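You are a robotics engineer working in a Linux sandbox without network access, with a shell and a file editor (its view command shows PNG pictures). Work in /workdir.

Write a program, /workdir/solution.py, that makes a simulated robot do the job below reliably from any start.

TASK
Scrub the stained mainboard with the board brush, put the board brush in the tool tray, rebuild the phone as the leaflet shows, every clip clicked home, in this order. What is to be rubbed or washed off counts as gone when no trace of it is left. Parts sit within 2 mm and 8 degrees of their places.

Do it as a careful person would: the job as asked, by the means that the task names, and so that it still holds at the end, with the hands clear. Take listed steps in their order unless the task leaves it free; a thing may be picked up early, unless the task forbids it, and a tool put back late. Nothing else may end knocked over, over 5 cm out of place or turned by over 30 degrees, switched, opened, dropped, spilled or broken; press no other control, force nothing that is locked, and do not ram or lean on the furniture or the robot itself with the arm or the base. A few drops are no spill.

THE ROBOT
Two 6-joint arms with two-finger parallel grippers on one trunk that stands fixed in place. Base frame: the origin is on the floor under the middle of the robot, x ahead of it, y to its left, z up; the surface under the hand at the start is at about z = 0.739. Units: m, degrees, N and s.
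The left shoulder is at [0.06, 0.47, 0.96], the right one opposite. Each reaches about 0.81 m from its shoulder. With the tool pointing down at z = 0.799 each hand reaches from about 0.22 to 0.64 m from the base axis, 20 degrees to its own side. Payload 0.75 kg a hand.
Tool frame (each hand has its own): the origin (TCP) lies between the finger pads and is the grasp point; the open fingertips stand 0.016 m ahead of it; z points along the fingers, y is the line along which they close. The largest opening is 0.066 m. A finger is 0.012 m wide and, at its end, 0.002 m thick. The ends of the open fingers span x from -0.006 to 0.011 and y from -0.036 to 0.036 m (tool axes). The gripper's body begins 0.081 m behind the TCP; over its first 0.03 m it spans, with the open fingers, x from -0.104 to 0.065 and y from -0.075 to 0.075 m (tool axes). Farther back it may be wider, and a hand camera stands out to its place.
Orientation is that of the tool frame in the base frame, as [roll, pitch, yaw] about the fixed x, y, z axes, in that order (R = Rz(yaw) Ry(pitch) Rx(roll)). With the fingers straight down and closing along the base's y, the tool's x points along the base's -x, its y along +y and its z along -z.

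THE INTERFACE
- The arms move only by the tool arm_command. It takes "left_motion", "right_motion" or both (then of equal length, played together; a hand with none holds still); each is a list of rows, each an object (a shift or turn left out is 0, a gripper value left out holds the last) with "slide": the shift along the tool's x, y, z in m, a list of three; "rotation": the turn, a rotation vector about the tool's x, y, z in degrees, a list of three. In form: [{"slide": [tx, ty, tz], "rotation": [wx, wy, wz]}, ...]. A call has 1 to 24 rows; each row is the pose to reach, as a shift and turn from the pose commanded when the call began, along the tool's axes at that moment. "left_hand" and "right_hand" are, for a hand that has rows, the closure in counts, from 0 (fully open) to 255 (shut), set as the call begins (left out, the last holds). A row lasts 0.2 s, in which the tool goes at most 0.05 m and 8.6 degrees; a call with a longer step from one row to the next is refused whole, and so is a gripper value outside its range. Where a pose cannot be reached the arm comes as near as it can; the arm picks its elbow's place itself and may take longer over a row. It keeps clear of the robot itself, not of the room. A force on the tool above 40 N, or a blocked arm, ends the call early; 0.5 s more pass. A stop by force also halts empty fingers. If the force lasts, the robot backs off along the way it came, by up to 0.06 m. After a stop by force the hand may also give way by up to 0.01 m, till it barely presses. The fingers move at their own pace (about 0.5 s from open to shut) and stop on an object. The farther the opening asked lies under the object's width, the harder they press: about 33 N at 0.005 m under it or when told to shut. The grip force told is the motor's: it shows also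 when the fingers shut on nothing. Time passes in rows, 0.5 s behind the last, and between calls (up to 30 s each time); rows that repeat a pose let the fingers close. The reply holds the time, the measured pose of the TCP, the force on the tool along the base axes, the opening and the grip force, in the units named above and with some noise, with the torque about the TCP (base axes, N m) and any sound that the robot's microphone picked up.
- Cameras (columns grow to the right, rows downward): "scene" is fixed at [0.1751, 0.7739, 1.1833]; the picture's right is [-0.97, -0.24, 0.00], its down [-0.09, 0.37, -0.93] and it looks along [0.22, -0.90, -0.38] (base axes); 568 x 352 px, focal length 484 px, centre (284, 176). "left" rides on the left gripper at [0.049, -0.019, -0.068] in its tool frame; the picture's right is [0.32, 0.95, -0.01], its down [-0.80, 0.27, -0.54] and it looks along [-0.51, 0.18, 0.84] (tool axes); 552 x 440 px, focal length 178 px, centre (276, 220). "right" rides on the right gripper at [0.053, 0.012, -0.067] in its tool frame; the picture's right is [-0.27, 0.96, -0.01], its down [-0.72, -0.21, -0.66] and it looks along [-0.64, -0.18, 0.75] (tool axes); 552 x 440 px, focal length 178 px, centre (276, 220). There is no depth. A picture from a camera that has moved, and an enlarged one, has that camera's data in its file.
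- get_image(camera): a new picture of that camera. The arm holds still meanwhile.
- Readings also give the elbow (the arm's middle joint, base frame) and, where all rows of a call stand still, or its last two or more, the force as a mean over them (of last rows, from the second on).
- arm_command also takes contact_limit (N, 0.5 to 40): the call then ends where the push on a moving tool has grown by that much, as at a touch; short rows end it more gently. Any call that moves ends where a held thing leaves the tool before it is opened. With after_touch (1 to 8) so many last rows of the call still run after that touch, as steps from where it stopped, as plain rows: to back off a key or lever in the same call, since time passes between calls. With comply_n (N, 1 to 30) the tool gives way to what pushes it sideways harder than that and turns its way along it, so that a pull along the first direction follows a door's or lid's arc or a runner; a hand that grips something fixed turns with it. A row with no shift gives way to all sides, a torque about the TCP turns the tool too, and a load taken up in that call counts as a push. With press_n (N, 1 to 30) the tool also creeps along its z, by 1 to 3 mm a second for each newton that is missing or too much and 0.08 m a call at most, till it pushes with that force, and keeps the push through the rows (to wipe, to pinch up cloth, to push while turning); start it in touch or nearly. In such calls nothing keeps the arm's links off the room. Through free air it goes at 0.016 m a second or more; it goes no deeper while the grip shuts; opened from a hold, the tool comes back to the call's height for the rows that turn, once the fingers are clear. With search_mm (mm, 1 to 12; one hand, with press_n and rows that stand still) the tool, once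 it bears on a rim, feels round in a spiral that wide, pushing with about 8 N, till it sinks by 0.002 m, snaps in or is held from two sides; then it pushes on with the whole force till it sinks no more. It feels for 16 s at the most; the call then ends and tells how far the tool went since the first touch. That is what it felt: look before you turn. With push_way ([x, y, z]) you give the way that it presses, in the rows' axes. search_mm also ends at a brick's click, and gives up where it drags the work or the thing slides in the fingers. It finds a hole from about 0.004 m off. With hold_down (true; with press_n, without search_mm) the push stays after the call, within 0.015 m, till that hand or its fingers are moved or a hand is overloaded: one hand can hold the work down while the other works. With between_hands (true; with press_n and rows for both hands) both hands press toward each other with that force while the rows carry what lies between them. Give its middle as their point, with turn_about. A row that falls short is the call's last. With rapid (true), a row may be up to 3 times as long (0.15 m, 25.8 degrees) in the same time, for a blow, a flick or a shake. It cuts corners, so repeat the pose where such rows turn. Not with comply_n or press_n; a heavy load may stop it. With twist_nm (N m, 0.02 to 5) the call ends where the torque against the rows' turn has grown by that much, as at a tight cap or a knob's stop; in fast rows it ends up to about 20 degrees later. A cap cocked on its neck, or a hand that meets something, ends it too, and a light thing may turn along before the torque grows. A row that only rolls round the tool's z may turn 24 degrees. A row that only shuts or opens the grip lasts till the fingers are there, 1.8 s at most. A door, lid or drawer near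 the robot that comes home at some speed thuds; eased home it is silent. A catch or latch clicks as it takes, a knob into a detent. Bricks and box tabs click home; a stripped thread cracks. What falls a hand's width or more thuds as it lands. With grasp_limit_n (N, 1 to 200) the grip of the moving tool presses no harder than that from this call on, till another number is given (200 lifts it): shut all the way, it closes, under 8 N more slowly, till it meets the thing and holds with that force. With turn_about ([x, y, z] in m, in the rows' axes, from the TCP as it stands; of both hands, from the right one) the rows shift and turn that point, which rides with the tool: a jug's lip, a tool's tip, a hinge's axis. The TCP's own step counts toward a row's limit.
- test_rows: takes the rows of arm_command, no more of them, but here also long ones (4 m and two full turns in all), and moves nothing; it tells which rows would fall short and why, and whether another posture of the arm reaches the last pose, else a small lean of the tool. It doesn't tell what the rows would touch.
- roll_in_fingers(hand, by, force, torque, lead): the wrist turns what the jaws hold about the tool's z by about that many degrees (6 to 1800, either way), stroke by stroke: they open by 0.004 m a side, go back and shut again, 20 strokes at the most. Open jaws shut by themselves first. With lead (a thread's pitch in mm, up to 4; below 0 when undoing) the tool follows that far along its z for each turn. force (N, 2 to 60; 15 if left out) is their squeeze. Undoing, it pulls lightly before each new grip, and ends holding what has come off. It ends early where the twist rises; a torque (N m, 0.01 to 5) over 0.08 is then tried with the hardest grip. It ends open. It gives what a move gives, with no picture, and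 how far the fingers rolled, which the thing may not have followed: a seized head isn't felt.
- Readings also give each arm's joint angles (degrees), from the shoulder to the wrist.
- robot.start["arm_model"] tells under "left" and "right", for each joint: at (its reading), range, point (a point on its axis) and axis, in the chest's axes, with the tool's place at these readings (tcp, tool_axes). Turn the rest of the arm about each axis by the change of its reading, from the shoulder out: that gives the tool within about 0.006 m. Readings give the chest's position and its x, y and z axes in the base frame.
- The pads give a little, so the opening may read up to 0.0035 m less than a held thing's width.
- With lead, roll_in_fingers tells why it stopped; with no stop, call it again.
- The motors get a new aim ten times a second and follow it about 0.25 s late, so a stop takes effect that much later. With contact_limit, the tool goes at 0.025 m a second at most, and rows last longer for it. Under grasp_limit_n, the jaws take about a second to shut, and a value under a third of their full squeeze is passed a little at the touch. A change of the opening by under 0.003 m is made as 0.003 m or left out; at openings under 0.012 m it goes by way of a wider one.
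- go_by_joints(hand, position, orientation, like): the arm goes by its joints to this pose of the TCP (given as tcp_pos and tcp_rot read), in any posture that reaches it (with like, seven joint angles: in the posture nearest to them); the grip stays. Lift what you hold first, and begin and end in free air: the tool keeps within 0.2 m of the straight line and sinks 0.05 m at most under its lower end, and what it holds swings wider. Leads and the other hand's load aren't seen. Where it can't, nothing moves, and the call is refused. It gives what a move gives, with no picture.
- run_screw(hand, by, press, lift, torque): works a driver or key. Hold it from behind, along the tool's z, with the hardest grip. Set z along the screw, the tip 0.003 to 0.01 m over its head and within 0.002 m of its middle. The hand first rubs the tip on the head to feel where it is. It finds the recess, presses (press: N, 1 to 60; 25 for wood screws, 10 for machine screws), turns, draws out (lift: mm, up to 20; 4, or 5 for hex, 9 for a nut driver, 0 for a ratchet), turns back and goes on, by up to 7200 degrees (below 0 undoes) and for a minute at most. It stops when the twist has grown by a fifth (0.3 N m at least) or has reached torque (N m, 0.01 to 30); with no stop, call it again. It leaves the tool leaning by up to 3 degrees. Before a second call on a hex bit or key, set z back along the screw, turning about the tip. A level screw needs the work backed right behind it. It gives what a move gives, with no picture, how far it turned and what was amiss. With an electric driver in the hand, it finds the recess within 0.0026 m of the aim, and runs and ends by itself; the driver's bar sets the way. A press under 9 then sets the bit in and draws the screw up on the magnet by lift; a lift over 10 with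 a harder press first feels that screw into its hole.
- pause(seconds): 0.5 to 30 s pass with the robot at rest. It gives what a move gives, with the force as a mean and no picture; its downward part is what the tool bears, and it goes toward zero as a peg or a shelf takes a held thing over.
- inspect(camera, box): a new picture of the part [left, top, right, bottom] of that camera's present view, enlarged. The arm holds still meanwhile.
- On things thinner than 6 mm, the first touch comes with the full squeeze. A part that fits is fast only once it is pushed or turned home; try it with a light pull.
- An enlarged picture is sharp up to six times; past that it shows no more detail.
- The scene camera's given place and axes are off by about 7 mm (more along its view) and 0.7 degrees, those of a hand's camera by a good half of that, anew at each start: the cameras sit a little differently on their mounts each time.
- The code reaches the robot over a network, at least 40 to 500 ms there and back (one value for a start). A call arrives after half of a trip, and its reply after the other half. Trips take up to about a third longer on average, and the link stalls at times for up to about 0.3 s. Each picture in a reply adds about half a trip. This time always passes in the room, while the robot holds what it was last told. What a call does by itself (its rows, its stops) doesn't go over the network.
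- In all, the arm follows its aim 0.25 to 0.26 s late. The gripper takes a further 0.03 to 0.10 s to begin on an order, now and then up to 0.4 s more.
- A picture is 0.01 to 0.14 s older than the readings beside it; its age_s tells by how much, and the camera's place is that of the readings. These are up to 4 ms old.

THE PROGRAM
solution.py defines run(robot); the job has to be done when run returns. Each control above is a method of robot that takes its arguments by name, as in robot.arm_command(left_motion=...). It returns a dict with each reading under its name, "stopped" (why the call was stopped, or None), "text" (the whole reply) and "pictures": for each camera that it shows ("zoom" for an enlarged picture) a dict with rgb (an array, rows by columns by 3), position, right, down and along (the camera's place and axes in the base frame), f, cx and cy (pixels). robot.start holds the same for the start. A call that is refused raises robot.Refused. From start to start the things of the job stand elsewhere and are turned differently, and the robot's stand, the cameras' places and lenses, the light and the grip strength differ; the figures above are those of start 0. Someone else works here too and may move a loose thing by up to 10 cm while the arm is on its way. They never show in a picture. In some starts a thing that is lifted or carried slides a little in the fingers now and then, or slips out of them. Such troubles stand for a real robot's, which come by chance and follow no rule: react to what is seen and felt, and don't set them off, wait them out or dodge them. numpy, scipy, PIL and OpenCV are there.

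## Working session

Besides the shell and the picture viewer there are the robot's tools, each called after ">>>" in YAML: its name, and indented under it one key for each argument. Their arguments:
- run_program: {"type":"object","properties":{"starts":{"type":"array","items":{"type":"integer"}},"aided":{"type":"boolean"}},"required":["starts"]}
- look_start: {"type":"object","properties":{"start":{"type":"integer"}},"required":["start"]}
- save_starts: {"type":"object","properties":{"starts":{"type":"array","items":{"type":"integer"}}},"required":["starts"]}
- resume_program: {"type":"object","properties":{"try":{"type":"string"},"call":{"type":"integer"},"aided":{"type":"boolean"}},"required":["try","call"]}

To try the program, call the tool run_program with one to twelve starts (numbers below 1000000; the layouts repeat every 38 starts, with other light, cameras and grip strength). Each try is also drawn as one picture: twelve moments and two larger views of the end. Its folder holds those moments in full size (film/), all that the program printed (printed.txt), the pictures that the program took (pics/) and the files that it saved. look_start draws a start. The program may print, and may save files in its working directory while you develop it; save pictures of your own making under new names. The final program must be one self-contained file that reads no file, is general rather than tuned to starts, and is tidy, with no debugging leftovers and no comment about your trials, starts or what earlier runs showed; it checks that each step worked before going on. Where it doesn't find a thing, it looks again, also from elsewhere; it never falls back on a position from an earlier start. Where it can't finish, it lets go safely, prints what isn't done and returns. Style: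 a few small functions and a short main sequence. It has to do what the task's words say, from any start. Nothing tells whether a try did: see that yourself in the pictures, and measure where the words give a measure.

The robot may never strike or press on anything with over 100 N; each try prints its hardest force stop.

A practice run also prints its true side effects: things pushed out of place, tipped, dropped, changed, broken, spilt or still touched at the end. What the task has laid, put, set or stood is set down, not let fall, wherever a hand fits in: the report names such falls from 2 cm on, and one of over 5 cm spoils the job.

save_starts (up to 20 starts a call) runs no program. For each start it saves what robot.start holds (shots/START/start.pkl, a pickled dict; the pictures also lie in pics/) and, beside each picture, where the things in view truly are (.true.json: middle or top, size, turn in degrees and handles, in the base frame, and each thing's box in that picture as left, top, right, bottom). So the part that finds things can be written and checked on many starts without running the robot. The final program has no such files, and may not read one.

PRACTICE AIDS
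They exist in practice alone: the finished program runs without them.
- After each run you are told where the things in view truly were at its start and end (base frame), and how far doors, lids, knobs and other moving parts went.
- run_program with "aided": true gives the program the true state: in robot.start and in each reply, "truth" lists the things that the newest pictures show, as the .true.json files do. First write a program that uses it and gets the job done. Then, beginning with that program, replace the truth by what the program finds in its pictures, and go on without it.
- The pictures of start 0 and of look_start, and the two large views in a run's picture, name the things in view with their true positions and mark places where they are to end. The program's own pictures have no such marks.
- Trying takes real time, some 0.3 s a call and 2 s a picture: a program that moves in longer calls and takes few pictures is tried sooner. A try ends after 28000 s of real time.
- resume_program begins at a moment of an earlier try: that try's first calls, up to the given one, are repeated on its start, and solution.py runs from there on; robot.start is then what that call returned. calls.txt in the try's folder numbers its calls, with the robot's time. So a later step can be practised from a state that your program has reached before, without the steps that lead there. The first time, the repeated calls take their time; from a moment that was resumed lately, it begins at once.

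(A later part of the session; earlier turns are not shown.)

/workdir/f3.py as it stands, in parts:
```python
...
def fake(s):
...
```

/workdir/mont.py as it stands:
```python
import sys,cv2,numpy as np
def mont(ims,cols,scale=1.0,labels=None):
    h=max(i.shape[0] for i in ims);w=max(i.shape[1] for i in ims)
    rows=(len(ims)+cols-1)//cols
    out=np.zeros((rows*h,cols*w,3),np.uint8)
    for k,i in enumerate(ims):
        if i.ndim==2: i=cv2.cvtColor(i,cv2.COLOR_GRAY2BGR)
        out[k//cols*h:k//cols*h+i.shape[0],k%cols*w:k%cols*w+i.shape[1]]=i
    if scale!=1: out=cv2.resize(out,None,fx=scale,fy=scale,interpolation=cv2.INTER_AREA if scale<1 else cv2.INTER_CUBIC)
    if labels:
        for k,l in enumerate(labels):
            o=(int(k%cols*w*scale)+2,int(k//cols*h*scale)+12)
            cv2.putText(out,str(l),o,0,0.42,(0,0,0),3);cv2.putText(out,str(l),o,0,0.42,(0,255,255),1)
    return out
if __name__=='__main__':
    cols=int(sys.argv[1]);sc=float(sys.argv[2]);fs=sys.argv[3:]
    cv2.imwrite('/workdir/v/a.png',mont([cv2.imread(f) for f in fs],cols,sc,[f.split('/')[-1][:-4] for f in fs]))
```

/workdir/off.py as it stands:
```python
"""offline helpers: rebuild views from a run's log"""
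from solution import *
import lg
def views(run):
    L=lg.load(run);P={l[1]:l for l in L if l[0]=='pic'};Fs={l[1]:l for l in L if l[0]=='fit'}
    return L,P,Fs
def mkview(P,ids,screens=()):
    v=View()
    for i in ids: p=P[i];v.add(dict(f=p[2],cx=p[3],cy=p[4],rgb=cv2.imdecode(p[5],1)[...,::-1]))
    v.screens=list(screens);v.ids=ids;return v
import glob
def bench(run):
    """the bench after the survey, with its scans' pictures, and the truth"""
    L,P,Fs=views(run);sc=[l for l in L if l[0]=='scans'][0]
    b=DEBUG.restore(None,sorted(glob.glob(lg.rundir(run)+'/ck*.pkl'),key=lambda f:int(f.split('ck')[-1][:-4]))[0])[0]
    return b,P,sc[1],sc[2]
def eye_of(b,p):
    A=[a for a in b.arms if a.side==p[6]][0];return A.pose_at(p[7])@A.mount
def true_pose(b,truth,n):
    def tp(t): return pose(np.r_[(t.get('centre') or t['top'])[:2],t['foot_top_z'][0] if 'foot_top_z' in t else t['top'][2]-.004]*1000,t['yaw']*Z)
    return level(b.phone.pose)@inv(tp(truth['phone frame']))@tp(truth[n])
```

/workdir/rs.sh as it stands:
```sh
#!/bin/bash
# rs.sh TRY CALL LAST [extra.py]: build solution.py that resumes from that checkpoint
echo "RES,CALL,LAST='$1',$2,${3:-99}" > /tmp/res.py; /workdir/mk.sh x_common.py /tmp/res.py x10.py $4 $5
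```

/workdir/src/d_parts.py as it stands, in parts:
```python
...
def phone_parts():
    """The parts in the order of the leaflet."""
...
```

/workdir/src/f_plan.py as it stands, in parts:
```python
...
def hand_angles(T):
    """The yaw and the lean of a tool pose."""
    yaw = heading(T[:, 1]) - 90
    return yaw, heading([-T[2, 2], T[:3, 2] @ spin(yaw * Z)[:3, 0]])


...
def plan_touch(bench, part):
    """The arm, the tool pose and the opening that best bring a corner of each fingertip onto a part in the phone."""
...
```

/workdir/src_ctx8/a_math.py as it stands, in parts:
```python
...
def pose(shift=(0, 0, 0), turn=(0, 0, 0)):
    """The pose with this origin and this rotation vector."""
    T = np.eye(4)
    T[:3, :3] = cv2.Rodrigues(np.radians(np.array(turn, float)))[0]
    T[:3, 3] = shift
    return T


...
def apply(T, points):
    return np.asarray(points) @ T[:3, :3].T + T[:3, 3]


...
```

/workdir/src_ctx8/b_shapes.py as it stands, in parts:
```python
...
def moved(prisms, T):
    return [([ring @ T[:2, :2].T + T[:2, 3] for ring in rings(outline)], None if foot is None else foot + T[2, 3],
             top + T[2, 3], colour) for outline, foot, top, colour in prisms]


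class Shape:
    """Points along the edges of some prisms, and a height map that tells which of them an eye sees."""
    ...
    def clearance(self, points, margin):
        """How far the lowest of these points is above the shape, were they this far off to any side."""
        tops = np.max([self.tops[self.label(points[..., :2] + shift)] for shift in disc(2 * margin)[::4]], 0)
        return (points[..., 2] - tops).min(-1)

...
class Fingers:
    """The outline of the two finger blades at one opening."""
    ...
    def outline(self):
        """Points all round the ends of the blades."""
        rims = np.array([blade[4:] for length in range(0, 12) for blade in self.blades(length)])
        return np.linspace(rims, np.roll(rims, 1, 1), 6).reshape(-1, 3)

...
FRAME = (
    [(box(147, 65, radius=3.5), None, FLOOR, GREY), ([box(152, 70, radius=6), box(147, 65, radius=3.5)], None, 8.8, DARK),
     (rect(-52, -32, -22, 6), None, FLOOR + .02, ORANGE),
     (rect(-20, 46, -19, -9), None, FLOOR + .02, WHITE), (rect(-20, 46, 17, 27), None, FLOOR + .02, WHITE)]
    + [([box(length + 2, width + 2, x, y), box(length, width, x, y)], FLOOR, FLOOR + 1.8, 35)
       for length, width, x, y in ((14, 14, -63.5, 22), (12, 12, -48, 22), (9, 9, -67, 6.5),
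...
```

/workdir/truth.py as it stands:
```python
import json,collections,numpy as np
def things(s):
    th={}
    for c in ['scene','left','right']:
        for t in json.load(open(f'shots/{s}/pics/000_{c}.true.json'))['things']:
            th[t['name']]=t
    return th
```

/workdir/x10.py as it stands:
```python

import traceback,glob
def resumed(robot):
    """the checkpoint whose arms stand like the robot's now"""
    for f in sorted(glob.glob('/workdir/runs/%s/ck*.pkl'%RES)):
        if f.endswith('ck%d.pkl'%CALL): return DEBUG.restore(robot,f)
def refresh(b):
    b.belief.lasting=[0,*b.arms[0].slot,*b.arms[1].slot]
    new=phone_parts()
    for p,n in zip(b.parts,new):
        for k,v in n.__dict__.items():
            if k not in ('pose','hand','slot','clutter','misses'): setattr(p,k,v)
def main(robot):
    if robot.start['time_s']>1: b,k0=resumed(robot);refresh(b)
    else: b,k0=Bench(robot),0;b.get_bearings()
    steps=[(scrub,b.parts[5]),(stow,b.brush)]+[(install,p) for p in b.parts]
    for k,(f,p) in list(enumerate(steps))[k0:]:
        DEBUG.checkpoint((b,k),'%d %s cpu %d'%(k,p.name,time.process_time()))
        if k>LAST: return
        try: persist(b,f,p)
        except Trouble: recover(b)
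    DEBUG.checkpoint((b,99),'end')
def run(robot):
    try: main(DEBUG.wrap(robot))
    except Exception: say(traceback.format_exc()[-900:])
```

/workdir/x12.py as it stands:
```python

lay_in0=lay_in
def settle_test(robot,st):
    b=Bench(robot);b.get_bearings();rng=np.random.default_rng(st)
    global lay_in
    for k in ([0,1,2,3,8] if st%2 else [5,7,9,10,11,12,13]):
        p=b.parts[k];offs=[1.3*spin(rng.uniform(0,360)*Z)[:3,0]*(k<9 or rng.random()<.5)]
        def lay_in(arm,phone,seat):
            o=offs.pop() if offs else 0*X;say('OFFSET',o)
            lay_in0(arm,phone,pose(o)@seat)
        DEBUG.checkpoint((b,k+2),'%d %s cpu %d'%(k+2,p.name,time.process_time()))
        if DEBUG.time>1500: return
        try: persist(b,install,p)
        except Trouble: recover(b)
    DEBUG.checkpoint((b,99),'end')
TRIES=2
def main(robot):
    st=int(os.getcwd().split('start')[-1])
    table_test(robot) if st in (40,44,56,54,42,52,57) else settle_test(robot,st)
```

```bash
cd /workdir; cat > f4.py <<'EOF'
from f3 import *
import time
P=phone_parts();shapes=[Shape(FRAME)]
for p in P: shapes.append(Shape(shapes[-1].prisms+moved(p.shape.prisms,p.seats[0])))
for k in (0,1,2,5,7,9,10,11,13):
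    out=[];t=time.time()
    for s in (0,2,4,6,9,12,18,19,26,35):
        b=fake(s);p=b.parts[k];b.phone.shape=shapes[k];p.pose=b.phone.pose@p.seats[0]
        a,T,o=plan_touch(b,p)
        out.append('%s%d/%d/%.0f/%.1f'%(a.side[0],*np.round(hand_angles(T)),o,b.phone.shape.clearance(apply(inv(b.phone.pose)@T,Fingers(o).outline()),1.5)))
    print(P[k].name[:8],*out,'%.1fs'%((time.time()-t)/10))
EOF
python3 f4.py; cat t10.py | head -30; (time python3 t10.py 4,20,29,21,26) 2>&1 | tail -20
```

```text
selfie c r51/12/0/3.2 r36/-12/0/3.2 l-36/25/0/3.4 l-48/12/0/2.8 l-44/16/0/3.0 l-38/30/0/3.6 r49/35/0/2.5 l-41/12/0/3.2 r29/12/0/0.4 r47/-12/0/2.8 0.1s
coin mot r51/12/0/2.1 r36/12/0/2.1 l-36/20/0/2.8 l-48/12/0/1.9 l-44/12/0/1.9 l-38/25/0/2.8 l-41/30/0/3.3 l-41/12/0/2.1 r74/-12/0/1.9 r62/-12/0/0.8 0.1s
earpiece r51/12/0/0.2 r36/-12/0/1.4 l-36/25/0/3.2 l-48/12/0/1.6 l-44/16/0/1.8 l-38/30/0/2.4 r49/30/0/0.8 l-41/12/0/1.6 r-1/-12/0/1.4 r47/-12/0/1.6 0.1s
stained  r51/12/18/2.7 r36/-12/18/2.7 l-36/25/19/2.9 l-48/12/18/2.7 r46/16/21/2.8 l-38/35/23/3.0 r49/25/17/2.9 l-41/12/16/2.7 r44/-12/23/2.4 r47/-12/23/2.4 0.1s
charging r51/12/10/2.3 r21/-12/10/1.9 r39/16/10/2.1 r42/16/12/1.6 r46/12/12/1.1 r37/16/12/1.6 r34/12/10/1.5 r49/25/10/2.0 r44/12/13/1.1 r2/-12/10/2.3 0.1s
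link rib r36/12/0/0.5 r36/12/0/0.5 r39/25/0/1.5 l-48/16/0/0.8 r46/12/0/0.1 r37/20/0/1.2 r49/12/0/0.9 r49/25/0/1.5 r44/12/0/0.5 r47/12/0/0.5 0.1s
board sh r51/12/16/2.3 r36/-12/16/2.3 l-36/25/17/2.5 l-48/12/18/1.2 r46/16/18/2.3 l-38/35/23/1.5 r49/25/17/2.5 l-41/12/16/2.3 r44/-12/23/1.5 r47/-12/23/1.5 0.1s
fingerpr r51/12/0/1.5 r36/-12/0/1.5 l-36/30/0/1.7 l-48/12/0/1.5 r46/16/0/1.5 r37/35/0/1.8 r49/25/0/1.7 l-41/12/0/1.5 r44/-12/0/1.5 r47/-12/0/1.5 0.1s
camera b r51/12/27/1.4 r36/-12/27/1.4 l-36/30/28/1.6 l-33/12/17/1.4 l-44/20/14/1.5 l-38/35/17/1.7 r34/30/14/1.6 l-41/12/12/1.4 r44/12/17/1.4 r47/-12/17/1.4 0.1s
from off import *
import re,sys
from mont import mont
ims=[];parts={p.name:p for p in phone_parts()}
for s in map(int,sys.argv[1:]):
    r='030_start%d'%s;b,P,sc,tr=bench(r)
    for m in re.finditer(r'\] (\w+ camera) pics to (\d+) (\d+)',open(lg.rundir(r)+'/log.txt').read()):
        S=[(mkview(P,[i]),P[i][8]) for i in (int(m[2])-1,int(m[2]))];p=parts[m[1]];t0=time.time()
        pt=np.r_[np.array(tr[m[1]]['centre'][:2])*1000,b.belief.table+10]
        sc,T=recognise(p,S,pt,15);g=DEBUG.guesses[-1];t0=time.time()-t0
        o=parts['wide camera' if m[1][0]=='m' else 'main camera'];so=recognise(o,S,pt,15)[0]
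        print(s,m[1][0],m[3],'score %.2f'%sc,g[0],g[1],'tilt',g[2],'low %.1f'%(apply(T,p.shape.points)[:,2].min()-b.belief.table),'other %.2f'%so,'%.1fs'%t0)
        for v,e in S: ims.append(draw_fit(v,p.shape,inv(e)@T,None,160,'%d %s %d'%(s,m[3],g[2])))
cv2.imwrite('v/a.png',mont(ims,10,1))
Traceback (most recent call last):
  File "/workdir/t10.py", line 5, in <module>
    for s in map(int,sys.argv[1:]):
             ~~~^^^^^^^^^^^^^^^^^^
ValueError: invalid literal for int() with base 10: '4,20,29,21,26'

real	0m0.440s
user	0m0.525s
sys	0m0.048s
```

```bash
cd /workdir; (python3 t10.py 4 20 29 21 > /tmp/o1 2>&1 & python3 t10.py 26 28 12 19 > /tmp/o2 2>&1; wait); cat /tmp/o1 /tmp/o2 | cut -c1-100
```

```text
4 m 0 score 1.33 0.79 0.5386347884844404 tilt 3 low 3.6 other 1.00 8.7s
4 w 180 score 1.47 0.73 0.7460006092598268 tilt 178 low 3.4 other 0.81 6.6s
20 m 0 score 1.36 0.75 0.6043816458251602 tilt 2 low 3.8 other 1.05 9.0s
20 w 44 score 1.30 0.69 0.6042048987156444 tilt 45 low 3.5 other 0.84 6.3s
29 m 0 score 1.36 0.75 0.6067433892124044 tilt 1 low 4.5 other 0.98 8.0s
29 w 123 score 1.13 0.75 0.38010883104795873 tilt 165 low 4.1 other 0.48 5.3s
21 m 0 score 1.38 0.75 0.6355413141568822 tilt 1 low 2.2 other 0.93 7.4s
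21 w 6 score 1.17 0.57 0.6037263546541226 tilt 5 low 7.5 other 0.85 6.1s
26 m 47 score 1.11 0.51 0.5995549679946901 tilt 48 low 4.2 other 0.81 9.0s
26 w 0 score 1.37 0.78 0.5943203419447852 tilt 3 low 0.2 other 0.91 7.2s
28 m 28 score 1.27 0.7 0.5694990702771897 tilt 28 low 4.2 other 0.92 8.7s
28 w 0 score 1.34 0.74 0.596888781785338 tilt 2 low -0.9 other 0.93 6.2s
12 m 0 score 1.31 0.68 0.6340525957298968 tilt 1 low -1.7 other 0.95 7.7s
12 w 180 score 1.60 0.73 0.8707782111884478 tilt 178 low 2.3 other 0.84 5.3s
19 m 0 score 1.25 0.65 0.5999213015922221 tilt 1 low 0.7 other 0.78 7.7s
19 w 180 score 1.52 0.74 0.7770091942190477 tilt 180 low 0.6 other 0.47 5.8s
```

>>> run_program:
  starts: [40,44,54,42,52,73,45,39,41,38,46,48]
  aided: true

```text
start 40: the program ran to its end; ended at 953 s after 732 calls; force stops 0; side effects: none; picture: runs/039_start40/film.png
truly, at the start (base frame, m): board brush middle [0.33, -0.02, 0.748], turned -95.0 degrees; stained mainboard middle [0.451, 0.106, 0.755], turned -101.0 degrees; tool tray top [0.24, -0.353, 0.744], turned -109.0 degrees; earpiece middle [0.54, -0.045, 0.755], turned 66.0 degrees; coin motor middle [0.48, -0.028, 0.755], turned 76.0 degrees; charging board middle [0.479, 0.03, 0.755], turned 67.0 degrees; flat battery middle [0.411, -0.424, 0.755], turned 58.0 degrees; main camera middle [0.514, 0.232, 0.743], turned 80.0 degrees; wide camera middle [0.614, 0.085, 0.743], turned -94.0 degrees; loudspeaker middle [0.413, 0.034, 0.755], turned -114.0 degrees; link ribbon middle [0.33, -0.403, 0.753], turned 78.0 degrees; board shield middle [0.335, -0.515, 0.753], turned 83.0 degrees; fingerprint sensor middle [0.405, -0.017, 0.754], turned -101.0 degrees; back cover middle [0.478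, -0.496, 0.756], turned -116.0 degrees; camera bezel middle [0.398, -0.534, 0.753], turned 73.0 degrees; phone frame middle [0.453, -0.208, 0.765], turned -54.0 degrees
truly, at the end (base frame, m): board brush middle [0.33, -0.02, 0.748], turned -95.0 degrees; stained mainboard middle [0.451, 0.106, 0.755], turned -101.0 degrees; earpiece middle [0.54, -0.045, 0.755], turned 66.0 degrees; coin motor middle [0.48, -0.028, 0.755], turned 76.0 degrees; charging board middle [0.479, 0.03, 0.755], turned 67.0 degrees; flat battery middle [0.411, -0.424, 0.755], turned 58.0 degrees; main camera middle [0.514, 0.232, 0.743], turned 80.0 degrees; selfie camera middle [0.55, 0.01, 0.755], turned -101.0 degrees; loudspeaker middle [0.413, 0.034, 0.755], turned -114.0 degrees; link ribbon middle [0.33, -0.403, 0.753], turned 78.0 degrees; board shield middle [0.317, -0.207, 0.741], turned 133.0 degrees; back cover middle [0.478, -0.496, 0.756], turned -116.0 degrees; camera bezel middle [0.398, -0.534, 0.753], turned 73.0 degrees; phone frame middle [0.453, -0.208, 0.765], turned -54.0 degrees; phone jig middle [0.453, -0.208, 0.753], turned -54.0 degrees; tool tray middle [0.24, -0.353, 0.75], turned -109.0 degrees

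start 44: the program ran to its end; ended at 852 s after 724 calls; force stops 0; side effects: none; picture: runs/039_start44/film.png
truly, at the start (base frame, m): board brush middle [0.297, 0.163, 0.746], turned -87.0 degrees; stained mainboard middle [0.393, 0.324, 0.753], turned -68.0 degrees; tool tray top [0.363, -0.141, 0.742], turned -81.0 degrees; earpiece middle [0.547, 0.25, 0.753], turned 112.0 degrees; coin motor middle [0.49, 0.222, 0.753], turned 103.0 degrees; charging board middle [0.455, 0.266, 0.754], turned -58.0 degrees; flat battery middle [0.543, -0.145, 0.754], turned -76.0 degrees; wide camera middle [0.318, 0.267, 0.742], turned -46.0 degrees; loudspeaker middle [0.404, 0.244, 0.754], turned -43.0 degrees; link ribbon middle [0.458, -0.152, 0.752], turned 98.0 degrees; board shield middle [0.501, -0.262, 0.752], turned 127.0 degrees; fingerprint sensor middle [0.422, 0.199, 0.753], turned 109.0 degrees; back cover middle [0.631, -0.194, 0.755], turned 92.0 degrees; camera bezel middle [0.572, -0.254, 0.752], turned 76.0 degrees; phone frame middle [0.486, 0.044, 0.763], turned -78.0 degrees; tool tray middle [0.363, -0.141, 0.748], turned -81.0 degrees
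truly, at the end (base frame, m): board brush middle [0.297, 0.163, 0.746], turned -87.0 degrees; stained mainboard middle [0.393, 0.324, 0.753], turned -68.0 degrees; tool tray top [0.363, -0.141, 0.742], turned -81.0 degrees; charging board middle [0.455, 0.266, 0.754], turned -58.0 degrees; flat battery middle [0.543, -0.145, 0.754], turned -76.0 degrees; main camera middle [0.252, 0.15, 0.742], turned -59.0 degrees; wide camera middle [0.318, 0.267, 0.742], turned -46.0 degrees; loudspeaker middle [0.404, 0.244, 0.754], turned -43.0 degrees; link ribbon middle [0.458, -0.152, 0.752], turned 98.0 degrees; board shield middle [0.313, 0.005, 0.739], turned 141.0 degrees; back cover middle [0.631, -0.193, 0.755], turned 92.0 degrees; camera bezel middle [0.573, -0.254, 0.752], turned 76.0 degrees; tool tray middle [0.363, -0.141, 0.748], turned -81.0 degrees; phone frame middle [0.486, 0.044, 0.763], turned -78.0 degrees; phone jig middle [0.486, 0.044, 0.752], turned -78.0 degrees; small parts tray middle [0.453, 0.295, 0.746], turned -68.0 degrees

start 54: the program ran to its end; ended at 846 s after 733 calls; force stops 0; side effects: none; picture: runs/039_start54/film.png
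truly, at the start (base frame, m): board brush middle [0.386, 0.091, 0.75], turned -90.0 degrees; stained mainboard middle [0.504, 0.31, 0.757], turned -87.0 degrees; tool tray top [0.391, -0.138, 0.746], turned -87.0 degrees; earpiece middle [0.625, 0.186, 0.757], turned -87.0 degrees; charging board middle [0.547, 0.234, 0.757], turned 83.0 degrees; flat battery middle [0.562, -0.203, 0.758], turned 90.0 degrees; main camera middle [0.587, 0.331, 0.749], turned 168.0 degrees; wide camera middle [0.437, 0.062, 0.745], turned 53.0 degrees; loudspeaker middle [0.488, 0.236, 0.757], turned -73.0 degrees; link ribbon middle [0.48, -0.209, 0.756], turned 91.0 degrees; board shield middle [0.511, -0.313, 0.756], turned 67.0 degrees; fingerprint sensor middle [0.49, 0.182, 0.756], turned 117.0 degrees; back cover middle [0.637, -0.262, 0.759], turned 82.0 degrees; camera bezel middle [0.572, -0.312, 0.756], turned 77.0 degrees; tool tray middle [0.391, -0.138, 0.752], turned -87.0 degrees; phone frame middle [0.544, 0.004, 0.766], turned -101.0 degrees
truly, at the end (base frame, m): board brush middle [0.386, 0.091, 0.75], turned -90.0 degrees; stained mainboard middle [0.504, 0.31, 0.757], turned -87.0 degrees; tool tray top [0.391, -0.138, 0.746], turned -87.0 degrees; earpiece middle [0.625, 0.186, 0.757], turned -87.0 degrees; charging board middle [0.547, 0.234, 0.757], turned 83.0 degrees; main camera middle [0.587, 0.331, 0.749], turned 168.0 degrees; wide camera middle [0.437, 0.062, 0.745], turned 53.0 degrees; loudspeaker middle [0.488, 0.236, 0.757], turned -73.0 degrees; board shield middle [0.448, 0.023, 0.743], turned -15.0 degrees; fingerprint sensor middle [0.49, 0.182, 0.756], turned 117.0 degrees; phone frame middle [0.544, 0.004, 0.766], turned -101.0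 degrees; phone jig middle [0.544, 0.004, 0.755], turned -101.0 degrees; tool tray middle [0.391, -0.138, 0.752], turned -87.0 degrees; small parts tray middle [0.552, 0.263, 0.749], turned -87.0 degrees; large parts tray middle [0.563, -0.262, 0.751], turned -89.0 degrees; phone leaflet middle [0.802, 0.017, 0.875], turned -91.0 degrees

start 42: the program ran to its end; ended at 215 s after 191 calls; force stops 0; side effects: none; picture: runs/039_start42/film.png
truly, at the start (base frame, m): board brush middle [0.41, 0.143, 0.744], turned -89.0 degrees; stained mainboard middle [0.505, 0.328, 0.751], turned -89.0 degrees; tool tray top [0.396, -0.142, 0.741], turned -92.0 degrees; charging board middle [0.545, 0.253, 0.751], turned -106.0 degrees; flat battery middle [0.583, -0.198, 0.752], turned 105.0 degrees; main camera middle [0.574, 0.364, 0.744], turned -22.0 degrees; wide camera middle [0.46, 0.262, 0.744], turned 0.0 degrees; loudspeaker middle [0.481, 0.254, 0.752], turned 71.0 degrees; link ribbon middle [0.502, -0.198, 0.75], turned 93.0 degrees; board shield middle [0.538, -0.304, 0.75], turned -115.0 degrees; fingerprint sensor middle [0.485, 0.198, 0.75], turned -89.0 degrees; back cover middle [0.668, -0.247, 0.753], turned -92.0 degrees; camera bezel middle [0.605, -0.305, 0.751], turned 97.0 degrees; small parts tray middle [0.551, 0.279, 0.744], turned -89.0 degrees; tool tray middle [0.396, -0.142, 0.747], turned -92.0 degrees; phone frame middle [0.549, 0.008, 0.761], turned -111.0 degrees
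truly, at the end (base frame, m): board brush middle [0.41, 0.143, 0.744], turned -89.0 degrees; stained mainboard middle [0.505, 0.328, 0.751], turned -89.0 degrees; tool tray top [0.396, -0.142, 0.741], turned -92.0 degrees; charging board middle [0.545, 0.253, 0.751], turned -106.0 degrees; flat battery middle [0.583, -0.198, 0.752], turned 105.0 degrees; loudspeaker middle [0.481, 0.254, 0.752], turned 71.0 degrees; link ribbon middle [0.502, -0.198, 0.75], turned 93.0 degrees; board shield middle [0.538, -0.304, 0.75], turned -115.0 degrees; back cover middle [0.668, -0.247, 0.753], turned -92.0 degrees; camera bezel middle [0.605, -0.305, 0.751], turned 97.0 degrees; small parts tray middle [0.551, 0.279, 0.744], turned -89.0 degrees; tool tray middle [0.396, -0.142, 0.747], turned -92.0 degrees; grey barrel plug middle [0.618, -0.452, 0.742], turned 93.0 degrees; red banana plug middle [0.615, -0.472, 0.742], turned 93.0 degrees; large parts tray middle [0.592, -0.248, 0.745], turned -86.0 degrees; yellow banana plug middle [0.616, -0.492, 0.742], turned 93.0 degrees

start 52: the program ran to its end; ended at 218 s after 206 calls; force stops 0; side effects: none; picture: runs/039_start52/film.png
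truly, at the start (base frame, m): board brush middle [0.376, 0.057, 0.748], turned -95.0 degrees; stained mainboard middle [0.497, 0.239, 0.754], turned -87.0 degrees; tool tray top [0.367, -0.202, 0.744], turned -92.0 degrees; charging board middle [0.538, 0.168, 0.755], turned 69.0 degrees; flat battery middle [0.556, -0.278, 0.755], turned 95.0 degrees; main camera middle [0.326, 0.208, 0.743], turned -146.0 degrees; wide camera middle [0.419, -0.006, 0.743], turned -115.0 degrees; loudspeaker middle [0.476, 0.161, 0.755], turned -60.0 degrees; link ribbon middle [0.477, -0.29, 0.754], turned 98.0 degrees; board shield middle [0.519, -0.393, 0.753], turned 117.0 degrees; back cover middle [0.643, -0.322, 0.757], turned 90.0 degrees; camera bezel middle [0.588, -0.383, 0.754], turned 88.0 degrees; tool tray middle [0.367, -0.202, 0.75], turned -92.0 degrees; phone frame middle [0.539, -0.073, 0.764], turned -74.0 degrees; phone jig middle [0.539, -0.073, 0.753], turned -74.0 degrees; small parts tray middle [0.544, 0.192, 0.747], turned -87.0 degrees
truly, at the end (base frame, m): board brush middle [0.376, 0.057, 0.748], turned -95.0 degrees; stained mainboard middle [0.497, 0.239, 0.754], turned -87.0 degrees; charging board middle [0.538, 0.168, 0.755], turned 69.0 degrees; flat battery middle [0.556, -0.278, 0.755], turned 95.0 degrees; main camera middle [0.326, 0.208, 0.743], turned -146.0 degrees; wide camera middle [0.419, -0.006, 0.743], turned -115.0 degrees; loudspeaker middle [0.476, 0.161, 0.755], turned -60.0 degrees; link ribbon middle [0.477, -0.29, 0.754], turned 98.0 degrees; board shield middle [0.519, -0.393, 0.753], turned 117.0 degrees; fingerprint sensor middle [0.481, 0.108, 0.754], turned -87.0 degrees; back cover middle [0.643, -0.322,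 0.757], turned 90.0 degrees; camera bezel middle [0.433, -0.063, 0.741], turned 135.0 degrees; phone frame middle [0.539, -0.073, 0.764], turned -74.0 degrees; phone jig middle [0.539, -0.073, 0.753], turned -74.0 degrees; tool tray middle [0.367, -0.202, 0.75], turned -92.0 degrees; small parts tray middle [0.544, 0.192, 0.747], turned -87.0 degrees

start 73: the program ran to its end; ended at 1443 s after 958 calls; force stops 1, the hardest at 40 N; side effects: none; picture: runs/039_start73/film.png
truly, at the start (base frame, m): board brush middle [0.285, -0.037, 0.74], turned -112.0 degrees; stained mainboard middle [0.471, 0.143, 0.746], turned -100.0 degrees; tool tray top [0.224, -0.307, 0.736], turned -99.0 degrees; charging board middle [0.497, 0.065, 0.747], turned 86.0 degrees; flat battery middle [0.386, -0.389, 0.747], turned -96.0 degrees; main camera middle [0.51, -0.146, 0.735], turned 139.0 degrees; wide camera middle [0.465, 0.001, 0.739], turned 36.0 degrees; loudspeaker middle [0.434, 0.07, 0.747], turned -116.0 degrees; link ribbon middle [0.305, -0.376, 0.746], turned 84.0 degrees; board shield middle [0.321, -0.494, 0.746], turned 62.0 degrees; fingerprint sensor middle [0.429, 0.016, 0.746], turned 88.0 degrees; back cover middle [0.457, -0.449, 0.749], turned 76.0 degrees; camera bezel middle [0.387, -0.5, 0.746], turned 77.0 degrees; phone frame middle [0.414, -0.168, 0.756], turned -88.0 degrees; small parts tray middle [0.507, 0.086, 0.739], turned -100.0 degrees; phone jig middle [0.414, -0.168, 0.745], turned -88.0 degrees
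truly, at the end (base frame, m): board brush middle [0.285, -0.037, 0.74], turned -112.0 degrees; stained mainboard middle [0.471, 0.143, 0.746], turned -100.0 degrees; tool tray top [0.224, -0.307, 0.736], turned -99.0 degrees; earpiece middle [0.404, -0.1, 0.757], turned -87.0 degrees; coin motor middle [0.388, -0.101, 0.757], turned 97.0 degrees; charging board middle [0.497, 0.065, 0.747], turned 86.0 degrees; flat battery middle [0.42, -0.18, 0.757], turned -88.0 degrees; main camera middle [0.51, -0.146, 0.735], turned 139.0 degrees; wide camera middle [0.435, -0.118, 0.758], turned 92.0 degrees; selfie camera middle [0.419, -0.1, 0.757], turned 92.0 degrees; loudspeaker middle [0.434, 0.07, 0.747], turned -116.0 degrees; link ribbon middle [0.305, -0.376, 0.746], turned 84.0 degrees; fingerprint sensor middle [0.429, 0.016, 0.746], turned 88.0 degrees; back cover middle [0.457, -0.449, 0.749], turned 76.0 degrees; phone frame middle [0.414, -0.167, 0.756], turned -88.0 degrees; phone jig middle [0.414, -0.167, 0.745], turned -88.0 degrees

start 45: the program ran to its end; ended at 899 s after 631 calls; force stops 1, the hardest at 40 N; side effects: none; picture: runs/039_start45/film.png
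truly, at the start (base frame, m): board brush middle [0.303, 0.071, 0.754], turned -95.0 degrees; stained mainboard middle [0.486, 0.209, 0.761], turned -96.0 degrees; tool tray top [0.279, -0.234, 0.75], turned -103.0 degrees; charging board middle [0.517, 0.129, 0.762], turned -83.0 degrees; flat battery middle [0.432, -0.315, 0.762], turned 90.0 degrees; main camera middle [0.602, -0.024, 0.75], turned 107.0 degrees; wide camera middle [0.391, 0.341, 0.75], turned 104.0 degrees; loudspeaker middle [0.455, 0.14, 0.762], turned -120.0 degrees; link ribbon middle [0.358, -0.316, 0.76], turned -91.0 degrees; board shield middle [0.385, -0.425, 0.76], turned -87.0 degrees; fingerprint sensor middle [0.45, 0.083, 0.761], turned -96.0 degrees; back cover middle [0.506, -0.369, 0.763], turned 73.0 degrees; camera bezel middle [0.443, -0.425, 0.761], turned 93.0 degrees; phone frame middle [0.473, -0.094, 0.771], turned -88.0 degrees; phone jig middle [0.473, -0.094, 0.76], turned -88.0 degrees; tool tray middle [0.279, -0.234, 0.756], turned -103.0 degrees
truly, at the end (base frame, m): board brush middle [0.303, 0.071, 0.754], turned -95.0 degrees; stained mainboard middle [0.486, 0.209, 0.761], turned -96.0 degrees; tool tray top [0.279, -0.234, 0.75], turned -103.0 degrees; charging board middle [0.517, 0.129, 0.762], turned -83.0 degrees; flat battery middle [0.432, -0.315, 0.762], turned 90.0 degrees; main camera middle [0.602, -0.024, 0.75], turned 107.0 degrees; wide camera middle [0.391, 0.341, 0.75], turned 104.0 degrees; loudspeaker middle [0.455, 0.14, 0.762], turned -120.0 degrees; link ribbon middle [0.358, -0.316, 0.76], turned -91.0 degrees; fingerprint sensor middle [0.45, 0.083, 0.761], turned -96.0 degrees; back cover middle [0.506, -0.369, 0.763], turned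 73.0 degrees; camera bezel middle [0.443, -0.425, 0.761], turned 93.0 degrees; large parts tray middle [0.437, -0.37, 0.755], turned -91.0 degrees; phone frame middle [0.473, -0.094, 0.771], turned -88.0 degrees; phone jig middle [0.473, -0.094, 0.76], turned -88.0 degrees; tool tray middle [0.279, -0.234, 0.756], turned -103.0 degrees

start 39: the program ran to its end; ended at 1270 s after 926 calls; force stops 0; side effects: none; picture: runs/039_start39/film.png
truly, at the start (base frame, m): board brush middle [0.291, 0.055, 0.745], turned -92.0 degrees; stained mainboard middle [0.447, 0.25, 0.752], turned -88.0 degrees; tool tray top [0.309, -0.192, 0.742], turned -97.0 degrees; earpiece middle [0.566, 0.123, 0.752], turned -88.0 degrees; coin motor middle [0.503, 0.12, 0.752], turned 96.0 degrees; charging board middle [0.486, 0.175, 0.752], turned -64.0 degrees; flat battery middle [0.477, -0.283, 0.752], turned 112.0 degrees; main camera middle [0.36, 0.1, 0.741], turned -173.0 degrees; loudspeaker middle [0.428, 0.178, 0.753], turned -105.0 degrees; link ribbon middle [0.407, -0.31, 0.75], turned 112.0 degrees; board shield middle [0.474, -0.405, 0.75], turned 104.0 degrees; fingerprint sensor middle [0.428, 0.12, 0.751], turned -88.0 degrees; back cover middle [0.57, -0.306, 0.753], turned 100.0 degrees; camera bezel middle [0.528, -0.376, 0.751], turned 130.0 degrees; tool tray middle [0.309, -0.192, 0.748], turned -97.0 degrees; phone frame middle [0.497, -0.049, 0.762], turned -80.0 degrees
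truly, at the end (base frame, m): board brush middle [0.291, 0.055, 0.745], turned -92.0 degrees; stained mainboard middle [0.445, 0.25, 0.752], turned -89.0 degrees; tool tray top [0.309, -0.192, 0.742], turned -97.0 degrees; earpiece middle [0.479, 0.016, 0.762], turned -78.0 degrees; coin motor middle [0.463, 0.014, 0.763], turned -139.0 degrees; charging board middle [0.484, 0.175, 0.752], turned -64.0 degrees; flat battery middle [0.505, -0.06, 0.763], turned -81.0 degrees; main camera middle [0.36, 0.1, 0.741], turned -173.0 degrees; wide camera middle [0.511, 0.003, 0.764], turned -82.0 degrees; selfie camera middle [0.493, 0.019, 0.763], turned -170.0 degrees; loudspeaker middle [0.426, 0.179, 0.753], turned -106.0 degrees; link ribbon middle [0.407, -0.31, 0.75], turned 112.0 degrees; board shield middle [0.474, -0.405, 0.75], turned 104.0 degrees; fingerprint sensor middle [0.425, 0.12, 0.751], turned -89.0 degrees; back cover middle [0.57, -0.306, 0.753], turned 100.0 degrees; camera bezel middle [0.528, -0.376, 0.751], turned 130.0 degrees

start 41: the program ran to its end; ended at 1646 s after 1159 calls; force stops 1, the hardest at 40 N; side effects: none; picture: runs/039_start41/film.png
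truly, at the start (base frame, m): board brush middle [0.353, 0.062, 0.758], turned -96.0 degrees; stained mainboard middle [0.478, 0.267, 0.765], turned -94.0 degrees; tool tray top [0.338, -0.188, 0.754], turned -82.0 degrees; earpiece middle [0.585, 0.131, 0.765], turned -94.0 degrees; coin motor middle [0.525, 0.135, 0.765], turned 86.0 degrees; charging board middle [0.517, 0.188, 0.765], turned -120.0 degrees; flat battery middle [0.533, -0.267, 0.766], turned -109.0 degrees; main camera middle [0.464, 0.39, 0.753], turned 154.0 degrees; wide camera middle [0.411, 0.045, 0.753], turned 168.0 degrees; loudspeaker middle [0.449, 0.195, 0.765], turned 70.0 degrees; link ribbon middle [0.454, -0.266, 0.764], turned -93.0 degrees; board shield middle [0.479, -0.378, 0.764], turned 100.0 degrees; fingerprint sensor middle [0.45, 0.141, 0.764], turned 84.0 degrees; back cover middle [0.599, -0.33, 0.767], turned 77.0 degrees; camera bezel middle [0.533, -0.374, 0.764], turned 94.0 degrees; small parts tray middle [0.52, 0.215, 0.757], turned -94.0 degrees
truly, at the end (base frame, m): board brush middle [0.353, 0.062, 0.758], turned -96.0 degrees; stained mainboard middle [0.478, 0.267, 0.765], turned -94.0 degrees; tool tray top [0.338, -0.188, 0.754], turned -82.0 degrees; earpiece middle [0.521, 0.058, 0.752], turned 149.0 degrees; coin motor middle [0.557, 0.018, 0.775], turned 68.0 degrees; charging board middle [0.517, 0.188, 0.765], turned -120.0 degrees; flat battery middle [0.509, -0.053, 0.775], turned -144.0 degrees; main camera middle [0.464, 0.39, 0.753], turned 154.0 degrees; wide camera middle [0.569, -0.031, 0.776], turned -144.0 degrees; selfie camera middle [0.575, -0.007, 0.775], turned -52.0 degrees; loudspeaker middle [0.449, 0.195, 0.765], turned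 70.0 degrees; link ribbon middle [0.454, -0.266, 0.764], turned -93.0 degrees; board shield middle [0.479, -0.378, 0.764], turned 100.0 degrees; fingerprint sensor middle [0.451, 0.141, 0.764], turned 84.0 degrees; back cover middle [0.599, -0.33, 0.767], turned 77.0 degrees; camera bezel middle [0.533, -0.374, 0.764], turned 94.0 degrees

start 38: the program ran to its end; ended at 1673 s after 1379 calls; force stops 0; side effects: none; picture: runs/039_start38/film.png
truly, at the start (base frame, m): board brush middle [0.334, 0.058, 0.747], turned -104.0 degrees; stained mainboard middle [0.502, 0.229, 0.754], turned -98.0 degrees; tool tray top [0.283, -0.249, 0.743], turned -96.0 degrees; earpiece middle [0.599, 0.087, 0.754], turned 102.0 degrees; charging board middle [0.53, 0.153, 0.754], turned -121.0 degrees; flat battery middle [0.47, -0.299, 0.754], turned 73.0 degrees; main camera middle [0.381, 0.182, 0.742], turned 140.0 degrees; wide camera middle [0.459, 0.216, 0.746], turned -111.0 degrees; selfie camera middle [0.539, 0.094, 0.754], turned 64.0 degrees; loudspeaker middle [0.468, 0.155, 0.754], turned 76.0 degrees; link ribbon middle [0.391, -0.28, 0.753], turned -104.0 degrees; board shield middle [0.387, -0.385, 0.753], turned 49.0 degrees; fingerprint sensor middle [0.463, 0.106, 0.753], turned 73.0 degrees; back cover middle [0.525, -0.374, 0.756], turned 71.0 degrees; camera bezel middle [0.451, -0.403, 0.753], turned -118.0 degrees; small parts tray middle [0.54, 0.174, 0.747], turned -98.0 degrees
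truly, at the end (base frame, m): board brush middle [0.334, 0.058, 0.747], turned -104.0 degrees; stained mainboard middle [0.504, 0.232, 0.754], turned -99.0 degrees; tool tray top [0.283, -0.249, 0.743], turned -96.0 degrees; charging board middle [0.517, -0.125, 0.764], turned -39.0 degrees; flat battery middle [0.47, -0.299, 0.754], turned 73.0 degrees; main camera middle [0.381, 0.182, 0.742], turned 140.0 degrees; wide camera middle [0.461, 0.219, 0.746], turned -112.0 degrees; loudspeaker middle [0.469, 0.158, 0.754], turned 75.0 degrees; link ribbon middle [0.48, -0.113, 0.766], turned -39.0 degrees; board shield middle [0.444, -0.048, 0.766], turned -40.0 degrees; fingerprint sensor middle [0.449, -0.052, 0.768], turned 123.0 degrees; back cover middle [0.525, -0.374, 0.756], turned 71.0 degrees; camera bezel middle [0.451, -0.403, 0.753], turned -118.0 degrees; phone frame middle [0.477, -0.075, 0.764], turned -39.0 degrees; phone jig middle [0.477, -0.075, 0.752], turned -39.0 degrees; tool tray middle [0.283, -0.249, 0.749], turned -96.0 degrees

start 46: the program ran to its end; ended at 1538 s after 1286 calls; force stops 2, the hardest at 40 N; side effects: none; picture: runs/039_start46/film.png
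truly, at the start (base frame, m): board brush middle [0.315, 0.104, 0.755], turned -83.0 degrees; stained mainboard middle [0.425, 0.298, 0.762], turned -79.0 degrees; tool tray top [0.315, -0.17, 0.751], turned -87.0 degrees; charging board middle [0.479, 0.227, 0.762], turned -106.0 degrees; flat battery middle [0.494, -0.207, 0.763], turned -68.0 degrees; selfie camera middle [0.503, 0.181, 0.762], turned -72.0 degrees; loudspeaker middle [0.418, 0.218, 0.762], turned 94.0 degrees; link ribbon middle [0.414, -0.214, 0.761], turned 96.0 degrees; board shield middle [0.453, -0.321, 0.761], turned -80.0 degrees; fingerprint sensor middle [0.427, 0.166, 0.761], turned -79.0 degrees; back cover middle [0.584, -0.255, 0.764], turned 98.0 degrees; camera bezel middle [0.521, -0.314, 0.761], turned -69.0 degrees; tool tray middle [0.315, -0.17, 0.757], turned -87.0 degrees; small parts tray middle [0.479, 0.257, 0.755], turned -79.0 degrees; phone frame middle [0.489, 0.001, 0.772], turned -89.0 degrees; phone jig middle [0.489, 0.001, 0.76], turned -89.0 degrees
truly, at the end (base frame, m): board brush middle [0.315, 0.104, 0.755], turned -83.0 degrees; stained mainboard middle [0.488, 0.03, 0.772], turned -89.0 degrees; tool tray top [0.315, -0.17, 0.751], turned -87.0 degrees; charging board middle [0.475, -0.062, 0.772], turned -90.0 degrees; flat battery middle [0.494, -0.207, 0.763], turned -68.0 degrees; main camera middle [0.244, 0.343, 0.75], turned 83.0 degrees; wide camera middle [0.595, 0.048, 0.75], turned -171.0 degrees; loudspeaker middle [0.418, 0.218, 0.762], turned 94.0 degrees; link ribbon middle [0.461, -0.026, 0.774], turned 91.0 degrees; board shield middle [0.488, 0.043, 0.774], turned -79.0 degrees; back cover middle [0.584, -0.255, 0.764], turned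 98.0 degrees; camera bezel middle [0.521, -0.314, 0.761], turned -69.0 degrees; phone frame middle [0.489, 0.001, 0.772], turned -89.0 degrees; phone jig middle [0.489, 0.001, 0.76], turned -89.0 degrees; small parts tray middle [0.479, 0.257, 0.755], turned -79.0 degrees; phone leaflet middle [0.77, 0.021, 0.88], turned -92.0 degrees

start 48: the program ran to its end; ended at 1594 s after 1089 calls; force stops 0; side effects: none; picture: runs/039_start48/film.png
truly, at the start (base frame, m): board brush middle [0.33, 0.11, 0.746], turned -90.0 degrees; stained mainboard middle [0.479, 0.257, 0.753], turned -89.0 degrees; tool tray top [0.326, -0.182, 0.743], turned -95.0 degrees; charging board middle [0.52, 0.189, 0.754], turned 84.0 degrees; flat battery middle [0.505, -0.251, 0.755], turned 82.0 degrees; main camera middle [0.427, 0.386, 0.742], turned -87.0 degrees; wide camera middle [0.374, 0.054, 0.742], turned -19.0 degrees; loudspeaker middle [0.454, 0.178, 0.754], turned -72.0 degrees; link ribbon middle [0.432, -0.252, 0.754], turned -90.0 degrees; board shield middle [0.458, -0.36, 0.753], turned -69.0 degrees; fingerprint sensor middle [0.458, 0.124, 0.753], turned -119.0 degrees; back cover middle [0.577, -0.307, 0.757], turned -102.0 degrees; camera bezel middle [0.52, -0.351, 0.754], turned -100.0 degrees; tool tray middle [0.326, -0.182, 0.749], turned -95.0 degrees; small parts tray middle [0.524, 0.208, 0.746], turned -89.0 degrees; phone frame middle [0.495, -0.048, 0.763], turned -80.0 degrees
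truly, at the end (base frame, m): board brush middle [0.33, 0.11, 0.746], turned -90.0 degrees; stained mainboard middle [0.49, -0.02, 0.763], turned -80.0 degrees; tool tray top [0.326, -0.182, 0.743], turned -95.0 degrees; earpiece middle [0.593, 0.153, 0.744], turned -31.0 degrees; coin motor middle [0.501, 0.08, 0.74], turned -124.0 degrees; charging board middle [0.491, -0.112, 0.764], turned -81.0 degrees; flat battery middle [0.506, -0.252, 0.755], turned 82.0 degrees; main camera middle [0.427, 0.386, 0.742], turned -87.0 degrees; wide camera middle [0.374, 0.054, 0.742], turned -19.0 degrees; selfie camera middle [0.576, 0.206, 0.745], turned -63.0 degrees; loudspeaker middle [0.456, 0.191, 0.751], turned -88.0 degrees; link ribbon middle [0.471, -0.079, 0.766], turned -80.0 degrees; board shield middle [0.488, -0.007, 0.766], turned -81.0 degrees; fingerprint sensor middle [0.489, -0.013, 0.768], turned -115.0 degrees; back cover middle [0.495, -0.048, 0.768], turned -80.0 degrees; camera bezel middle [0.521, -0.353, 0.754], turned -100.0 degrees
```

```bash
cd /workdir; for s in 40 44 54 42 52; do echo == $s; grep -h "TRY\|Error\|File\|Lost\|Trouble" runs/039_start$s/log.txt | sed 's/  */ /g' | cut -c1-150; done
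```

```text
== 40
[230 317s] TRY board shield push 8 grip 6 right [44. 0.] 32.4
[247 341s] TRY grip [-1.14 -1.12 -0.88 -0.9 ] f 12.6 open 31.9 sq 6
[291 393s] TRY held [-0.02 -0. 0.02 -0.26 0.18 -0.04] [-0.02 0. 0.04 -0.24 0.22 -0.04] 31.9
[301 408s] TRY board shield push 0.5 grip 15 right [45. 0.] 32.4
[319 432s] TRY grip [-0.99 -1.03 -1.08 -1.04] f 7.5 open 31.7 sq 12
[364 484s] TRY held [-0.03 0. 0. -0.02 0.19 0.01] [-0.02 -0.01 -0. -0.08 0.19 0.05] 31.7
[374 500s] TRY board shield push 8 grip 15 right [44. 0.] 32.4
[391 525s] TRY grip [-1.14 -1.1 -0.97 -1.01] f 11.5 open 31.5 sq 16
[436 576s] TRY held [-0. 0.01 0.02 -0.27 0.16 -0.05] [ 0.01 0.02 0.03 -0.27 0.13 -0.01] 31.5
[446 591s] TRY board shield push 0.5 grip 6 right [44. 0.] 32.4
[464 616s] TRY grip [-1.12 -1.16 -0.88 -0.85] f 7.7 open 32.1 sq 4
[509 669s] TRY held [-0.04 -0.01 0.01 -0.08 0.1 -0. ] [-0.04 -0.01 0. -0.11 0.2 -0. ] 32.099999999999994
[520 685s] TRY board shield push 15 grip 8 right [44. 0.] 32.4
[536 709s] TRY grip [-1.16 -1.23 -1.13 -1.05] f 20.2 open 31.9 sq 9
[581 760s] TRY held [-0.02 -0.02 0.01 0.15 0.08 -0.05] [-0.01 -0.02 0.01 0.11 0.03 -0.04] 31.9
[591 775s] TRY board shield push 8 grip 200 right [43. 0.] 32.4
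[612 803s] TRY grip [-0.86 -0.93 -1.04 -0.97] f 12.7 open 31.3 sq 33
[656 854s] TRY held [-0.01 -0. 0.02 -0.04 0.03 -0.01] [-0.01 0.01 0.03 -0.05 0.1 -0.01] 31.3
[666 868s] TRY board shield push 8 grip 3 right [43. 0.] 32.4
[683 892s] TRY grip [-1.05 -1.03 -1.05 -1.07] f 14.0 open 32.3 sq 3
[728 944s] TRY held [-0.02 0.01 0.02 -0.08 0.17 -0.04] [-0.01 0.01 0.04 -0.13 0.11 -0.02] 32.300000000000004
== 44
[225 268s] TRY board shield push 8 grip 6 right [60. 20.] 32.4
[247 298s] TRY grip [-0.47 2.92 3. -0.39] f 16.8 open 40.0 sq 4
[291 345s] TRY held [-0.34 0.38 -0.08 -0.01 -0.75 -0.18] [-0.37 0.48 -0.08 -0.04 -0.86 -0.23] 32.0
[292 348s] TRY FAIL stopped in row 7 (right hand): the held thing left the tool; the comma
[301 359s] TRY board shield push 0.5 grip 15 right [49. 20.] 32.4
[317 380s] TRY grip [-0.31 3.08 3.12 -0.26] f 5.4 open 31.7 sq 16
[362 425s] TRY held [-0. 0.11 -0.01 -0.55 -0.53 0.08] [-0.01 0.17 -0.01 -0.57 -0.55 0.08] 31.5
[372 439s] TRY board shield push 8 grip 15 right [49. 20.] 32.4
[387 460s] TRY grip [-0.36 3.06 3.1 -0.31] f 9.4 open 31.7 sq 12
[432 506s] TRY held [-0.03 0.07 0. -0.15 -0.37 0.09] [ 0. 0.12 -0.01 -0.16 -0.47 0.1 ] 31.7
[442 521s] TRY board shield push 0.5 grip 6 right [49. 20.] 32.4
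[458 543s] TRY grip [-0.19 3.18 3.35 -0.02] f 5.6 open 32.0 sq 5
[504 589s] TRY held [-0.02 0.11 0.04 -0.18 -0.34 0.07] [-0. 0.21 0.07 -0.13 -0.35 0.08] 32.0
[514 604s] TRY board shield push 15 grip 8 right [50. 20.] 32.4
[533 627s] TRY grip [-0.31 3.09 3.1 -0.3 ] f 13.2 open 32.2 sq 5
[577 674s] TRY held [-0.04 0.07 0.02 -0.14 -0.42 0.09] [ 0.01 0.13 0. -0.17 -0.47 0.06] 31.7
[588 690s] TRY board shield push 8 grip 200 right [50. 20.] 32.4
[605 710s] TRY grip [-0.27 3.06 3.1 -0.23] f 7.9 open 31.2 sq 33
[649 756s] TRY held [-0.04 0.08 0.01 -0.13 -0.44 0.09] [-0.05 0.14 0.03 -0.12 -0.46 0.08] 31.2
[659 771s] TRY board shield push 8 grip 3 right [50. 20.] 32.4
[675 796s] TRY grip [-0.29 3.13 3.19 -0.23] f 9.1 open 38.2 sq 4
[720 842s] TRY held [ 0.04 0.05 0.1 -0.1 -0.31 -0.36] [ 0.05 0.14 0.12 -0.1 -0.33 -0.44] 32.2
== 54
[222 272s] TRY board shield push 8 grip 3 right [75. 20.] 32.4
[239 294s] TRY grip [-0.09 3.21 3.4 0.1 ] f 12.5 open 32.0 sq 4
[283 340s] TRY held [-0.03 -0.14 0.05 1.28 -0.05 0.27] [-0.07 -0.24 0.1 1.38 -0.03 0.38] 32.0
[294 354s] TRY board shield push 8 grip 200 right [75. 20.] 32.4
[313 376s] TRY grip [-0.21 3.13 3.45 0.11] f 12.3 open 31.3 sq 29
[357 422s] TRY held [-0. -0.03 0.07 0.39 -0.09 -0.05] [-0.02 -0.08 0.09 0.41 -0.11 -0.05] 31.3
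[367 435s] TRY board shield push 15 grip 8 right [75. 20.] 32.4
[385 457s] TRY grip [-0.17 3.05 3.33 0.11] f 16.9 open 32.0 sq 8
[429 503s] TRY held [ 0. -0.15 0.01 1.03 -0.13 0.21] [-0.02 -0.23 0.03 1.12 -0.15 0.24] 32.0
[439 516s] TRY board shield push 0.5 grip 6 right [75. 20.] 32.4
[457 539s] TRY grip [-0.04 3.21 3.41 0.16] f 4.6 open 32.0 sq 8
[502 584s] TRY held [-0.03 -0.16 0. 0.8 -0.11 0.21] [-0.04 -0.26 0.04 0.89 -0.13 0.27] 32.0
[513 599s] TRY board shield push 8 grip 15 right [75. 20.] 32.4
[530 621s] TRY grip [-0.17 3.19 3.36 0.01] f 12.2 open 31.7 sq 14
[575 666s] TRY held [-0.02 -0.13 -0.04 0.95 -0.14 0.2 ] [-0.03 -0.2 -0.02 1.05 -0.18 0.27] 31.7
[585 681s] TRY board shield push 0.5 grip 15 right [75. 20.] 32.4
[608 708s] TRY grip [-0. 2.98 3.05 0.07] f 5.4 open 31.7 sq 13
[653 752s] TRY held [-0.02 -0.13 -0.02 0.8 0.02 0.19] [-0.01 -0.21 0.02 0.87 -0.01 0.28] 31.7
[664 768s] TRY board shield push 8 grip 6 right [75. 20.] 32.4
[684 792s] TRY grip [0.05 3.42 3.64 0.28] f 11.3 open 32.0 sq 5
[728 837s] TRY held [-0.03 -0.14 0.01 0.98 -0.07 0.26] [-0.03 -0.24 0.06 1.05 -0.09 0.34] 32.0
== 42
 File "solution.py", line 2106, in table_test
 File "solution.py", line 1367, in pick
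 File "solution.py", line 1345, in reach_round
 File "solution.py", line 1339, in <lambda>
ValueError: matmul: Input operand 1 does not have enough dimensions (has 0, gufunc core with signature (n?,k),(k,m?)->(n?,m?) requires 1)
== 52
 File "solution.py", line 2106, in table_test
 File "solution.py", line 1413, in set_down
 File "solution.py", line 1291, in travel
 File "solution.py", line 1053, in go
 File "solution.py", line 1032, in send
 raise Trouble(self.reply["stopped"])
<run_path>.Trouble: stopped in row 18 (right hand): the held thing left the tool; the commanded pose is now the measured one
```

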